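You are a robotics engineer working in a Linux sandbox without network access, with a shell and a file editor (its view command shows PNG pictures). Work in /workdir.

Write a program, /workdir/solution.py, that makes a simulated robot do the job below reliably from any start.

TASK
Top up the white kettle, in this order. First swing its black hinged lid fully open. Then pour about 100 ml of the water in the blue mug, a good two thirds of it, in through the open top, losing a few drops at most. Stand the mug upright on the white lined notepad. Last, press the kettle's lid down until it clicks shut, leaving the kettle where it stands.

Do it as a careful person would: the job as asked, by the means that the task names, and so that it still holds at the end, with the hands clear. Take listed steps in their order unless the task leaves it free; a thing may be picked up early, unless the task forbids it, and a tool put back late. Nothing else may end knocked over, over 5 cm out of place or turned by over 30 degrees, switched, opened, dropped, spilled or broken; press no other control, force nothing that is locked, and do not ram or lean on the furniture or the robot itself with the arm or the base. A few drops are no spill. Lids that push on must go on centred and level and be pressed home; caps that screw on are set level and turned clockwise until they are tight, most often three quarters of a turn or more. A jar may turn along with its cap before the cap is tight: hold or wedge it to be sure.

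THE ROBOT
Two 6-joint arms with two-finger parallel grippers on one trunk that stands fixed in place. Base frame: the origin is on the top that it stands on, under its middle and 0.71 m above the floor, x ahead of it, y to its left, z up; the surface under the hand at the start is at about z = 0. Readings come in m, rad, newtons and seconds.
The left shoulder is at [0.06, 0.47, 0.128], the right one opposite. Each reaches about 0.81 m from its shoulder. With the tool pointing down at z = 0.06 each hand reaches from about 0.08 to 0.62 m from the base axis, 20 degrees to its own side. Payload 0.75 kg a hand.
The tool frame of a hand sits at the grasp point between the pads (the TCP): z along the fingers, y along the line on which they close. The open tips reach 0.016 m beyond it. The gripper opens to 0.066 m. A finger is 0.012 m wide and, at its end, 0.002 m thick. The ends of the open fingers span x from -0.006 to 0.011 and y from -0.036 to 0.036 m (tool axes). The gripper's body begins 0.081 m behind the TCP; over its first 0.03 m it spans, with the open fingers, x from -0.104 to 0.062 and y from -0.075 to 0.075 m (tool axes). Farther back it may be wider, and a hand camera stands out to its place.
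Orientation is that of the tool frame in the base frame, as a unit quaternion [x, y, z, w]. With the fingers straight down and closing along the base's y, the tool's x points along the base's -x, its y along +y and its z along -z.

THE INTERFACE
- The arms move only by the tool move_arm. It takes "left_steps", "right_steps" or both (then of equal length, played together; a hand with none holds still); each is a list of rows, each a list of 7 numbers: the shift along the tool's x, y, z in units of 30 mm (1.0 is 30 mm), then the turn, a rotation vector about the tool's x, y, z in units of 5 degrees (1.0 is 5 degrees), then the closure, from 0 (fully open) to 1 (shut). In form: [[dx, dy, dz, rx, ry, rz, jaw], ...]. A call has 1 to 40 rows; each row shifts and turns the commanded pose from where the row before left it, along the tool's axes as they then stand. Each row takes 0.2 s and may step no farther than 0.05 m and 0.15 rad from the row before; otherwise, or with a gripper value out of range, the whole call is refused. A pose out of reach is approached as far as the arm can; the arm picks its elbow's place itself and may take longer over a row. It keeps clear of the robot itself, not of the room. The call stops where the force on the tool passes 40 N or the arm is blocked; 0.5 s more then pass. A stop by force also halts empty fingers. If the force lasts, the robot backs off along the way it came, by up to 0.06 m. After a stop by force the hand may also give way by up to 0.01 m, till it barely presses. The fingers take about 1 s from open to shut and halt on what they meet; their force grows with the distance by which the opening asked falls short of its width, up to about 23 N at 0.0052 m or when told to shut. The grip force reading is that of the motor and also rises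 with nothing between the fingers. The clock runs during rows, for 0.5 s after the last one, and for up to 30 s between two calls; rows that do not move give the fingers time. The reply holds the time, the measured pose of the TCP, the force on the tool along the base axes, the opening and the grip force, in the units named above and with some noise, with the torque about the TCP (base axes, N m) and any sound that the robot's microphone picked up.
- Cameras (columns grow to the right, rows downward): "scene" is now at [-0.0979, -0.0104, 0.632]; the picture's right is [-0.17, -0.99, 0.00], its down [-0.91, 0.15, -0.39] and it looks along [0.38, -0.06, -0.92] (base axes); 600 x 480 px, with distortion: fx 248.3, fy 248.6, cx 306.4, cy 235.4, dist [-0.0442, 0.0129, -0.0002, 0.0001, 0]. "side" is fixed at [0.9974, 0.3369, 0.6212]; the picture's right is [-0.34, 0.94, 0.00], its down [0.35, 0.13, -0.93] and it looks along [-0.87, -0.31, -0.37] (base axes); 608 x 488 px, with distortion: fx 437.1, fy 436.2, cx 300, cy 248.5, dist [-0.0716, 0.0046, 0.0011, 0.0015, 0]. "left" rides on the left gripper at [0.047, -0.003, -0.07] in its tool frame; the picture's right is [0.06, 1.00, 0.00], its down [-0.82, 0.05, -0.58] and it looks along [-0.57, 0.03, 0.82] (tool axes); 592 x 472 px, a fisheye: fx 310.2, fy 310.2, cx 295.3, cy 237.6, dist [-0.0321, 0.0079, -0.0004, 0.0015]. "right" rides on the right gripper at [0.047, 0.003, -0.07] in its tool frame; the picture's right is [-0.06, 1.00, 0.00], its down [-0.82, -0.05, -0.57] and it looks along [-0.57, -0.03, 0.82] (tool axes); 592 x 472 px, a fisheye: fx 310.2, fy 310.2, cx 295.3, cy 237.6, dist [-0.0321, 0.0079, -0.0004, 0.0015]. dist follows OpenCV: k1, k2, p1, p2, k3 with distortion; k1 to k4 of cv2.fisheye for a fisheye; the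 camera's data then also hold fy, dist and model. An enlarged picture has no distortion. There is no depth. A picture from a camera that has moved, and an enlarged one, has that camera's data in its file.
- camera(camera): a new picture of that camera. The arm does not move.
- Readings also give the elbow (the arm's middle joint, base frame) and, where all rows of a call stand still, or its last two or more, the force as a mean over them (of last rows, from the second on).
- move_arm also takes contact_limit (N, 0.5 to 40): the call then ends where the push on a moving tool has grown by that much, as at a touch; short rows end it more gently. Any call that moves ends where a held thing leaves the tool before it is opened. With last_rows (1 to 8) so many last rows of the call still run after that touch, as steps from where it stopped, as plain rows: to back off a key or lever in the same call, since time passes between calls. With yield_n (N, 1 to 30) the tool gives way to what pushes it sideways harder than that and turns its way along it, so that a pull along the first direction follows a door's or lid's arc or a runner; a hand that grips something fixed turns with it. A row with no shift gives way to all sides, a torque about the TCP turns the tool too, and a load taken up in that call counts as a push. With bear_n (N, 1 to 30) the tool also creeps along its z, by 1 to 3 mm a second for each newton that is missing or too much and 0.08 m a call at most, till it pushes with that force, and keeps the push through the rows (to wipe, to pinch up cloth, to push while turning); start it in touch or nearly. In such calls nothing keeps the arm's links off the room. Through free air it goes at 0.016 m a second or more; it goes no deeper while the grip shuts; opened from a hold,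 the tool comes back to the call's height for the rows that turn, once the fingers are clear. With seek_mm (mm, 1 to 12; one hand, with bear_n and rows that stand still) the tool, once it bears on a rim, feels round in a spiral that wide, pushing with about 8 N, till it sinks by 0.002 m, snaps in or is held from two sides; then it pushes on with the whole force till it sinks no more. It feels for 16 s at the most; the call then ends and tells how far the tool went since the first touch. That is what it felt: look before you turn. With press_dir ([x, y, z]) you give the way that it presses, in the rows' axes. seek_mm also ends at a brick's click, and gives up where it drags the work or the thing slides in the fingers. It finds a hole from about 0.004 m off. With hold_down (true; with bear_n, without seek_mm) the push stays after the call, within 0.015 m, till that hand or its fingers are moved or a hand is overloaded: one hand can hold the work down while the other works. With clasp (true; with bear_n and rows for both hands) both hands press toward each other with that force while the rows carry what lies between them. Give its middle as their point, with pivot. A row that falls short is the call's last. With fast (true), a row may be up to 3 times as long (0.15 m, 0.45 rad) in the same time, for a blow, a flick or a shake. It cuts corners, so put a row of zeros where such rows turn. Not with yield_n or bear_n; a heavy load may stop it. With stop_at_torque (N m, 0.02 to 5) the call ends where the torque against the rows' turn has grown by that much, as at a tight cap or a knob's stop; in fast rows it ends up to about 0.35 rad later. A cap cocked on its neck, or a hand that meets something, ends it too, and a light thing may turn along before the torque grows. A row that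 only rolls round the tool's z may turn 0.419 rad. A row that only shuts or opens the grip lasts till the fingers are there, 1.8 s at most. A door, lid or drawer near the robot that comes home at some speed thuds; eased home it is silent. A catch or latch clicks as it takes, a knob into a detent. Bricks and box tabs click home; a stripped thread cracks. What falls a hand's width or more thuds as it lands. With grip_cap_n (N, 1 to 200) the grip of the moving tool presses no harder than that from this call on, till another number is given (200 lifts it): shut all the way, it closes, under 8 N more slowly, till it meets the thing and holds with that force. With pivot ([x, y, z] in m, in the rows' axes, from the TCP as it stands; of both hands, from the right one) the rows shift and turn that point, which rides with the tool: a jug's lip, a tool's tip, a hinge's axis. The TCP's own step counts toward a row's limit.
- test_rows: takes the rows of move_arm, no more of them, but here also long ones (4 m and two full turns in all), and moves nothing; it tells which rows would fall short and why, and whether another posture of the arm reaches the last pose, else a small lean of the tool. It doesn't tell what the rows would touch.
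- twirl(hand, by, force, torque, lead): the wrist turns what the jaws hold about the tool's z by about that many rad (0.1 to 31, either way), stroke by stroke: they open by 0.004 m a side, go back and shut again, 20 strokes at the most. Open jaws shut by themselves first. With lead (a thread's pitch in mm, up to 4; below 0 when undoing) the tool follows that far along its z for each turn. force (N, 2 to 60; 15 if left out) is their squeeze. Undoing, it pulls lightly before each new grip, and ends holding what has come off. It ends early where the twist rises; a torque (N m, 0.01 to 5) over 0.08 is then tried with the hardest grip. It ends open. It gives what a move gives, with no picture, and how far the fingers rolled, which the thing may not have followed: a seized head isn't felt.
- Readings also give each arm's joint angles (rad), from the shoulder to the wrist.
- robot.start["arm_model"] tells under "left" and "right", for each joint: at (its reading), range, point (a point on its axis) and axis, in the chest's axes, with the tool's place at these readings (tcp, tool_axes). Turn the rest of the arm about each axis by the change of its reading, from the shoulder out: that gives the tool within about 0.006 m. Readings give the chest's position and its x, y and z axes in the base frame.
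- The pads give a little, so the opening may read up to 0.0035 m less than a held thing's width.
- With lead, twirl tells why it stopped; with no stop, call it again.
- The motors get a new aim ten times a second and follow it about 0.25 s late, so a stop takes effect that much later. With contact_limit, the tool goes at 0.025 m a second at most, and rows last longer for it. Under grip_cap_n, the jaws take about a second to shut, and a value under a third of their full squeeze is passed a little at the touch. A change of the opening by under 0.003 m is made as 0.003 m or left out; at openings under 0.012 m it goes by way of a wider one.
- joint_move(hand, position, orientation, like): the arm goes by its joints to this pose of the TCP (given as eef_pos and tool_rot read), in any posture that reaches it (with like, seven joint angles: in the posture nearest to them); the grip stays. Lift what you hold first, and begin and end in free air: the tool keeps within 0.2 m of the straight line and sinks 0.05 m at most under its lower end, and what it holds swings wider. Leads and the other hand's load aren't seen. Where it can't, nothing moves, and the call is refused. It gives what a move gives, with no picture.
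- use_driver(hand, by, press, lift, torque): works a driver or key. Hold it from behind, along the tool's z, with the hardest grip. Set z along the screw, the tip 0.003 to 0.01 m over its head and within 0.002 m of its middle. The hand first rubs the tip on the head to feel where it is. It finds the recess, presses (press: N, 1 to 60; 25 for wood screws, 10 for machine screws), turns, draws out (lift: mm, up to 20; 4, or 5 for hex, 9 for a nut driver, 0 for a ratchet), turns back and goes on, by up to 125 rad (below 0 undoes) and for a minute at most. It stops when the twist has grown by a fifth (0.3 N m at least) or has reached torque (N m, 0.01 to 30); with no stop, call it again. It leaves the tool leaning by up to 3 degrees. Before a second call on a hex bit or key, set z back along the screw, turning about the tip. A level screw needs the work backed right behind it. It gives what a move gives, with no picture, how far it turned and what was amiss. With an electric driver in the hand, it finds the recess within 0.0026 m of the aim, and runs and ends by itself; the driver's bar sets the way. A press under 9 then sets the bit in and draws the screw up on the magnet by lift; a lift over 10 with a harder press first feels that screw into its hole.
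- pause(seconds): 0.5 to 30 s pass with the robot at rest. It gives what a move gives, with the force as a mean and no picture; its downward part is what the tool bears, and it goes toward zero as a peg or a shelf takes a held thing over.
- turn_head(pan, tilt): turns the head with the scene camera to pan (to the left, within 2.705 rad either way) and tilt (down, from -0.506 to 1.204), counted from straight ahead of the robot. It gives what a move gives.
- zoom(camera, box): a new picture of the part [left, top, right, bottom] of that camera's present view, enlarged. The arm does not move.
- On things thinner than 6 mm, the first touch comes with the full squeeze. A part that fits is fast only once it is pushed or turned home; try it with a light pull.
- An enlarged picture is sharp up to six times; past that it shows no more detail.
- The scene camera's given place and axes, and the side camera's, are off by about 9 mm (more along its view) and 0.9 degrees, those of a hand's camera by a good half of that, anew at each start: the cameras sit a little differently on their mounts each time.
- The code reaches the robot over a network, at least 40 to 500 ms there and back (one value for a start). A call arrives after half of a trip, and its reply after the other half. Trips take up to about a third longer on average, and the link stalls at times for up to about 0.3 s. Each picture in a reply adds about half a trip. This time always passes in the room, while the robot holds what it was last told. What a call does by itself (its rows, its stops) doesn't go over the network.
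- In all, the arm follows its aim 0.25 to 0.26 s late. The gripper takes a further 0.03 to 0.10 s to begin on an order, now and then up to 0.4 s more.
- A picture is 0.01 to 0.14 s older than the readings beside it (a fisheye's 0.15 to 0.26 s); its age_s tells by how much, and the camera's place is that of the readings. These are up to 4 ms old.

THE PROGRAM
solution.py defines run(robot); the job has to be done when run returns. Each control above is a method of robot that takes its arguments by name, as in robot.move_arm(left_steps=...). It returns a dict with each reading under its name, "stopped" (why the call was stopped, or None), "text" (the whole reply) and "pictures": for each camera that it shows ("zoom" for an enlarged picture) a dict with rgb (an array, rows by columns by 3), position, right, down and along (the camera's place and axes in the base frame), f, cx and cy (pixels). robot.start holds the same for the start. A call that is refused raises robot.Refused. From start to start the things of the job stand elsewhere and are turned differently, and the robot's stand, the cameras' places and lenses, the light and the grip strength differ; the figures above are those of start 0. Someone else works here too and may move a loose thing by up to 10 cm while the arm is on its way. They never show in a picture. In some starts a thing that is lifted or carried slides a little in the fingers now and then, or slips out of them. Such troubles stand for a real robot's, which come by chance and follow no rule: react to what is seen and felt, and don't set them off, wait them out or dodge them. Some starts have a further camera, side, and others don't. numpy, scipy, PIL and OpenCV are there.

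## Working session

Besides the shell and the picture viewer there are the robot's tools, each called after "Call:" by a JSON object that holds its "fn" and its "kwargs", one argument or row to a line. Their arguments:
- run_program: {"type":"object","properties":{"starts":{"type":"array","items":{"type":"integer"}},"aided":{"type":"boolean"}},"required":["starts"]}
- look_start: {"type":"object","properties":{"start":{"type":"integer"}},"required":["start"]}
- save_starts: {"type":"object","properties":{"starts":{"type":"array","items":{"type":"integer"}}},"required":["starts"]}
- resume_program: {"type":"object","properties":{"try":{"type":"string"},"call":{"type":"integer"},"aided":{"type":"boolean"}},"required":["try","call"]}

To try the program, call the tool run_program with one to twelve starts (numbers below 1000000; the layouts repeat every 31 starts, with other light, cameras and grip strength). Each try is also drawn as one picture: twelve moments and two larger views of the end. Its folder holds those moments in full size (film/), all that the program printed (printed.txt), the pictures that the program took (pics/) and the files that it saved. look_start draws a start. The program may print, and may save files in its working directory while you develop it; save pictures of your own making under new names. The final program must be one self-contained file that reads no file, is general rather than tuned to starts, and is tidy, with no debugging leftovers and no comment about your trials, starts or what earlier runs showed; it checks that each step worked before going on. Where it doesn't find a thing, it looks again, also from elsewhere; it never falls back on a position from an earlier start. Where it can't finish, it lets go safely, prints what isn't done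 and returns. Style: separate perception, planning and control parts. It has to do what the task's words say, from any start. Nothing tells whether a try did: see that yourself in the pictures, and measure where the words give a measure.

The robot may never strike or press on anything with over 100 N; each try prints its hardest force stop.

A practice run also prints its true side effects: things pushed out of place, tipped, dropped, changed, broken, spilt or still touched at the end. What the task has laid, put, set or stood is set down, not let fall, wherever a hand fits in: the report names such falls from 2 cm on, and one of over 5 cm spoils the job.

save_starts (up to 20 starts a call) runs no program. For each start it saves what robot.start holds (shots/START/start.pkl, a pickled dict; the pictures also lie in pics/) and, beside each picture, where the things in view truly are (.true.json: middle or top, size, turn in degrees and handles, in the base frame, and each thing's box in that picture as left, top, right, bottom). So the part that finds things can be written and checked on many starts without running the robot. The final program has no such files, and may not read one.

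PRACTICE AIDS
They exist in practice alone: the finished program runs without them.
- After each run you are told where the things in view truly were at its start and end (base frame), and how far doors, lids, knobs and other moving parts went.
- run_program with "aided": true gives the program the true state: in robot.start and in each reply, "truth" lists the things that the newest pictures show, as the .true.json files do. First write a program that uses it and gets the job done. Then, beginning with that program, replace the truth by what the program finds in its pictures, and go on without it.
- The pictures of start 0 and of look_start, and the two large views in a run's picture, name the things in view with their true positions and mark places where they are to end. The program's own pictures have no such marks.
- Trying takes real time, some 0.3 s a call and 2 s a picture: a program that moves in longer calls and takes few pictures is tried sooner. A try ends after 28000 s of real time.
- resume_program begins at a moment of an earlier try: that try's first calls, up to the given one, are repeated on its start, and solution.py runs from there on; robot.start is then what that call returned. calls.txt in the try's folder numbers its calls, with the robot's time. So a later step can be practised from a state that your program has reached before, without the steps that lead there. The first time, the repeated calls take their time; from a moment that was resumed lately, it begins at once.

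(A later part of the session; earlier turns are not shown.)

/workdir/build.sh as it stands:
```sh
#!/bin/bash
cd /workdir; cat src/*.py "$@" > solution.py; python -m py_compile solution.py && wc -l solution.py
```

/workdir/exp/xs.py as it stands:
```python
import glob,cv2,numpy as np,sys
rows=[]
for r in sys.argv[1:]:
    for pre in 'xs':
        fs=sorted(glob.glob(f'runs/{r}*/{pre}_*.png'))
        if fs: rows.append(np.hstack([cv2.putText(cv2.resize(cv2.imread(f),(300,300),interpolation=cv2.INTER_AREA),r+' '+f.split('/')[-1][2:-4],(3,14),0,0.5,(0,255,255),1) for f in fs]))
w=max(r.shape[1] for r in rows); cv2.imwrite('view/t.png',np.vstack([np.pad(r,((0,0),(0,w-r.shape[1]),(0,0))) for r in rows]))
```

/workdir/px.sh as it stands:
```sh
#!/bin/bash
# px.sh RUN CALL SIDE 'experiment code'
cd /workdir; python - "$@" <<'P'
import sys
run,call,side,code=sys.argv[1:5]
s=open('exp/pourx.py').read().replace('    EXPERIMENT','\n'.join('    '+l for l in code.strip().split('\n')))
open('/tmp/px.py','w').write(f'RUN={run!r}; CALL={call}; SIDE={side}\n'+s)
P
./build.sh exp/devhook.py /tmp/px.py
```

Call:
{"fn": "resume_program", "kwargs": {
  "try": "023_start37",
  "call": 43
}}

```text
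start 37: the program ran to its end; ended at 124 s after 34 calls; force stops 0; side effects: mug is still touched; picture: runs/027_start37/film.png
truly, at the start (base frame, m): kettle lid middle [0.422, -0.02, 0.199], turned to -0.0 degrees (shut 0.0, open 82.0); mug middle [0.086, -0.187, 0.048], turned -89.0 degrees; kettle middle [0.444, -0.003, 0.098], turned 39.0 degrees; scribble pad middle [0.351, -0.276, 0.005], turned 116.0 degrees; thick black marker middle [0.332, 0.503, 0.008], turned -97.0 degrees; long double marker cap middle [0.302, 0.483, 0.006], turned 81.0 degrees; broad pen nib middle [0.276, 0.466, 0.004], turned to 0.0 degrees (shut 0.0, open 2.0); grey twin-tip pen middle [0.337, 0.456, 0.004], turned -100.0 degrees; peach gel pen middle [0.346, 0.465, 0.005], turned -99.0 degrees; black sign pen middle [0.357, 0.439, 0.005], turned -99.0 degrees; black double marker middle [0.367, 0.472, 0.005], turned -99.0 degrees; black brush pen middle [0.373, 0.484, 0.005], turned -98.0 degrees; olive gel pen middle [0.333, 0.529, 0.004], turned -94.0 degrees; wooden pen tray middle [0.285, -0.55, 0.012], turned 0.0 degrees; frosted gel pen middle [0.3, 0.381, 0.004], turned -97.0 degrees; grey rollerball pen middle [0.334, 0.565, 0.005], turned -92.0 degrees
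truly, at the end (base frame, m): kettle lid middle [0.461, 0.011, 0.256], turned to 81.9 degrees (shut 0.0, open 82.0); mug middle [0.196, -0.017, 0.088], turned 138.0 degrees; kettle middle [0.444, -0.003, 0.098], turned 39.0 degrees; scribble pad middle [0.351, -0.276, 0.005], turned 116.0 degrees; right table drawer middle [0.092, -0.24, -0.098], slid to 0.0 (shut 0.0, open 0.28); rollerball cap middle [0.304, 0.208, 0.005], turned 12.0 degrees; long double marker cap middle [0.302, 0.483, 0.006], turned 81.0 degrees; thick black marker middle [0.332, 0.503, 0.008], turned -97.0 degrees; frosted gel pen cap middle [0.369, 0.187, 0.004], turned -102.0 degrees; brush pen cap middle [0.271, 0.236, 0.005], turned -137.0 degrees; broad pen nib middle [0.276, 0.466, 0.004], turned to 0.0 degrees (shut 0.0, open 2.0); grey twin-tip pen middle [0.337, 0.456, 0.004], turned -100.0 degrees; peach gel pen middle [0.346, 0.465, 0.005], turned -99.0 degrees; clipped twin-tip pen cap middle [0.313, 0.222, 0.005], turned -158.0 degrees; black sign pen middle [0.357, 0.439, 0.005], turned -99.0 degrees; black double marker middle [0.367, 0.472, 0.005], turned -99.0 degrees
truly, parts that move: kettle lid turns from 0 (shut) to 82 (open) degrees: -0 at the start, -0 to 82 on the way, 81.9 at the end; broad pen nib turns from 0 (shut) to 2 (open) degrees: 0 at the start, 0 to 0 on the way, 0 at the end; right table drawer slides from 0 (shut) to 280 (open) mm: 0 at the start, 0 to 0 on the way, 0 at the end; kettle switch turns from 0 (shut) to 14 (open) degrees: 0 at the start, 0 to 0 on the way, 0 at the end
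water 138.4291925975263 -> 33.3099822087325 onset 54.74032287197218 ready 47.740322871972175
```

```bash
cd /workdir && ./px.sh 023_start37 43 True '
a=ready
for b in np.array([54,58,62,68])*DEG:
    arm.follow(tool(np.linspace(a,b,3)[1:]),POURING); snap(f"1at{b/DEG:.0f}"); a=b
arm.follow(tool(np.linspace(a,last,4)[1:]),POURING)
arm.send(np.zeros((10,6)))
arm.follow(tool(np.linspace(last,ready,8)[1:]),SLOW); arm.send(np.zeros((4,6)))'
```

```text
2057 solution.py
```

Call:
{"fn": "resume_program", "kwargs": {
  "try": "023_start37",
  "call": 43
}}

```text
start 37: the program ran to its end; ended at 129 s after 40 calls; force stops 0; side effects: mug is still touched; picture: runs/028_start37/film.png
truly, at the start (base frame, m): kettle lid middle [0.422, -0.02, 0.199], turned to -0.0 degrees (shut 0.0, open 82.0); mug middle [0.086, -0.187, 0.048], turned -89.0 degrees; kettle middle [0.444, -0.003, 0.098], turned 39.0 degrees; scribble pad middle [0.351, -0.276, 0.005], turned 116.0 degrees; thick black marker middle [0.332, 0.503, 0.008], turned -97.0 degrees; long double marker cap middle [0.302, 0.483, 0.006], turned 81.0 degrees; broad pen nib middle [0.276, 0.466, 0.004], turned to 0.0 degrees (shut 0.0, open 2.0); grey twin-tip pen middle [0.337, 0.456, 0.004], turned -100.0 degrees; peach gel pen middle [0.346, 0.465, 0.005], turned -99.0 degrees; black sign pen middle [0.357, 0.439, 0.005], turned -99.0 degrees; black double marker middle [0.367, 0.472, 0.005], turned -99.0 degrees; black brush pen middle [0.373, 0.484, 0.005], turned -98.0 degrees; olive gel pen middle [0.333, 0.529, 0.004], turned -94.0 degrees; wooden pen tray middle [0.285, -0.55, 0.012], turned 0.0 degrees; frosted gel pen middle [0.3, 0.381, 0.004], turned -97.0 degrees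; grey rollerball pen middle [0.334, 0.565, 0.005], turned -92.0 degrees
truly, at the end (base frame, m): kettle lid middle [0.461, 0.011, 0.256], turned to 81.9 degrees (shut 0.0, open 82.0); mug middle [0.197, -0.018, 0.088], turned 138.0 degrees; kettle middle [0.444, -0.003, 0.098], turned 39.0 degrees; scribble pad middle [0.351, -0.276, 0.005], turned 116.0 degrees; right table drawer middle [0.092, -0.24, -0.098], slid to 0.0 (shut 0.0, open 0.28); rollerball cap middle [0.304, 0.208, 0.005], turned 12.0 degrees; long double marker cap middle [0.302, 0.483, 0.006], turned 81.0 degrees; thick black marker middle [0.332, 0.503, 0.008], turned -97.0 degrees; frosted gel pen cap middle [0.369, 0.187, 0.004], turned -102.0 degrees; brush pen cap middle [0.271, 0.236, 0.005], turned -137.0 degrees; broad pen nib middle [0.276, 0.466, 0.004], turned to 0.0 degrees (shut 0.0, open 2.0); grey twin-tip pen middle [0.337, 0.456, 0.004], turned -100.0 degrees; peach gel pen middle [0.346, 0.465, 0.005], turned -99.0 degrees; clipped twin-tip pen cap middle [0.313, 0.222, 0.005], turned -158.0 degrees; black sign pen middle [0.357, 0.439, 0.005], turned -99.0 degrees; thick marker cap middle [0.342, 0.213, 0.007], turned -125.0 degrees
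truly, parts that move: kettle lid turns from 0 (shut) to 82 (open) degrees: -0 at the start, -0 to 82 on the way, 81.9 at the end; broad pen nib turns from 0 (shut) to 2 (open) degrees: 0 at the start, 0 to 0 on the way, 0 at the end; right table drawer slides from 0 (shut) to 280 (open) mm: 0 at the start, 0 to 0 on the way, 0 at the end; kettle switch turns from 0 (shut) to 14 (open) degrees: 0 at the start, 0 to 0 on the way, 0 at the end
water 138.4291925975263 -> 35.858899603707336 onset 54.74032287197218 ready 47.740322871972175
```

```bash
cd /workdir && python exp/xs.py 027 028
```

```text
(no output)
```

View /workdir/view/t.png

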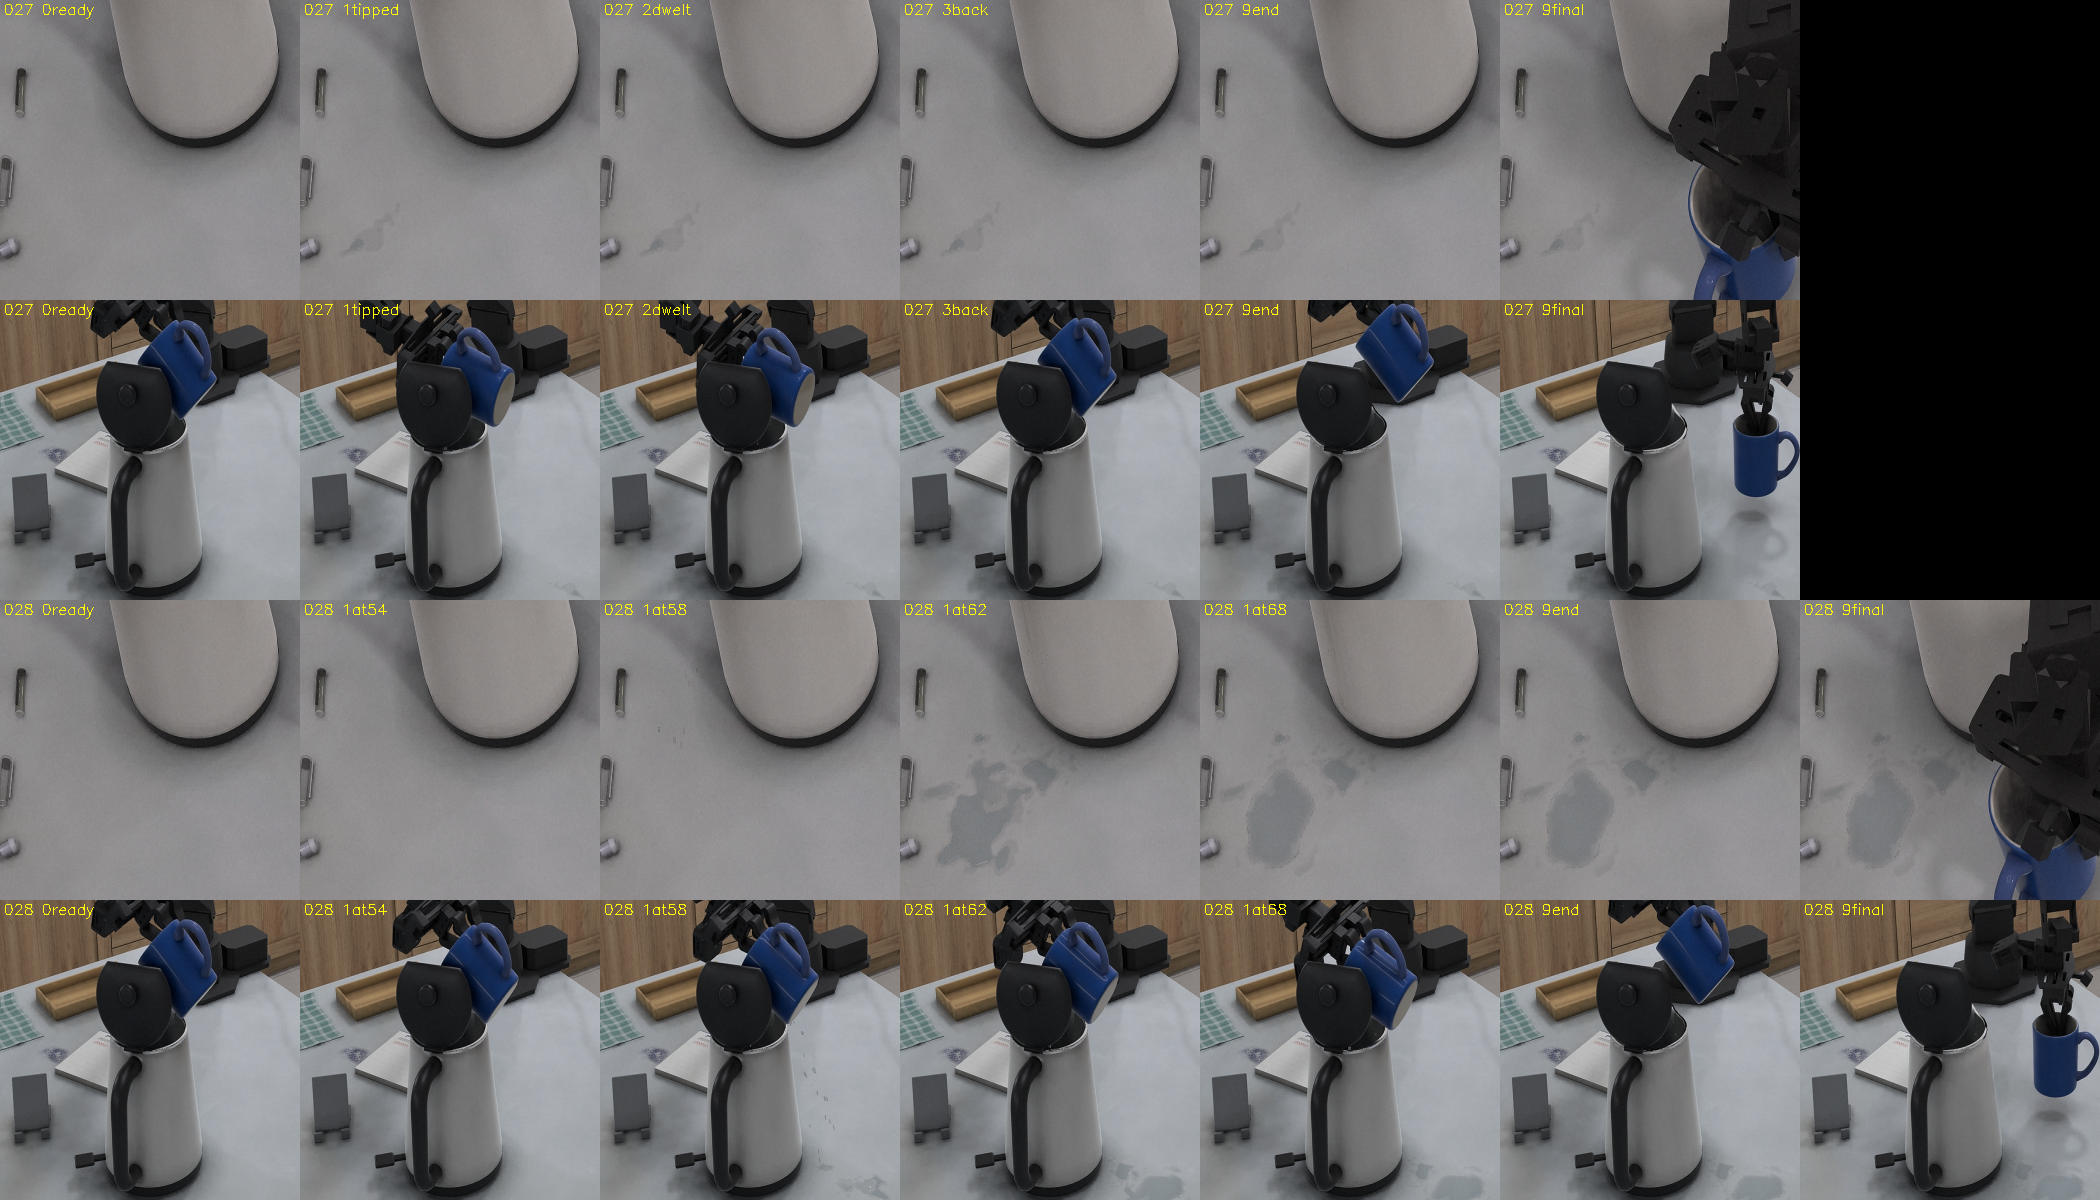

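```bash
cd /workdir && ./build.sh && cmp solution.py final_025.py && cmp solution.py runs/025_start100/solution.py && echo same
```

```text
1943 solution.py
same
```

Call:
{"fn": "run_program", "kwargs": {
  "starts": [3,8,29]
}}

```text
start 3: the simulator could not run this start; take another

start 8: the simulator could not run this start; take another

start 29: the simulator could not run this start; take another
```

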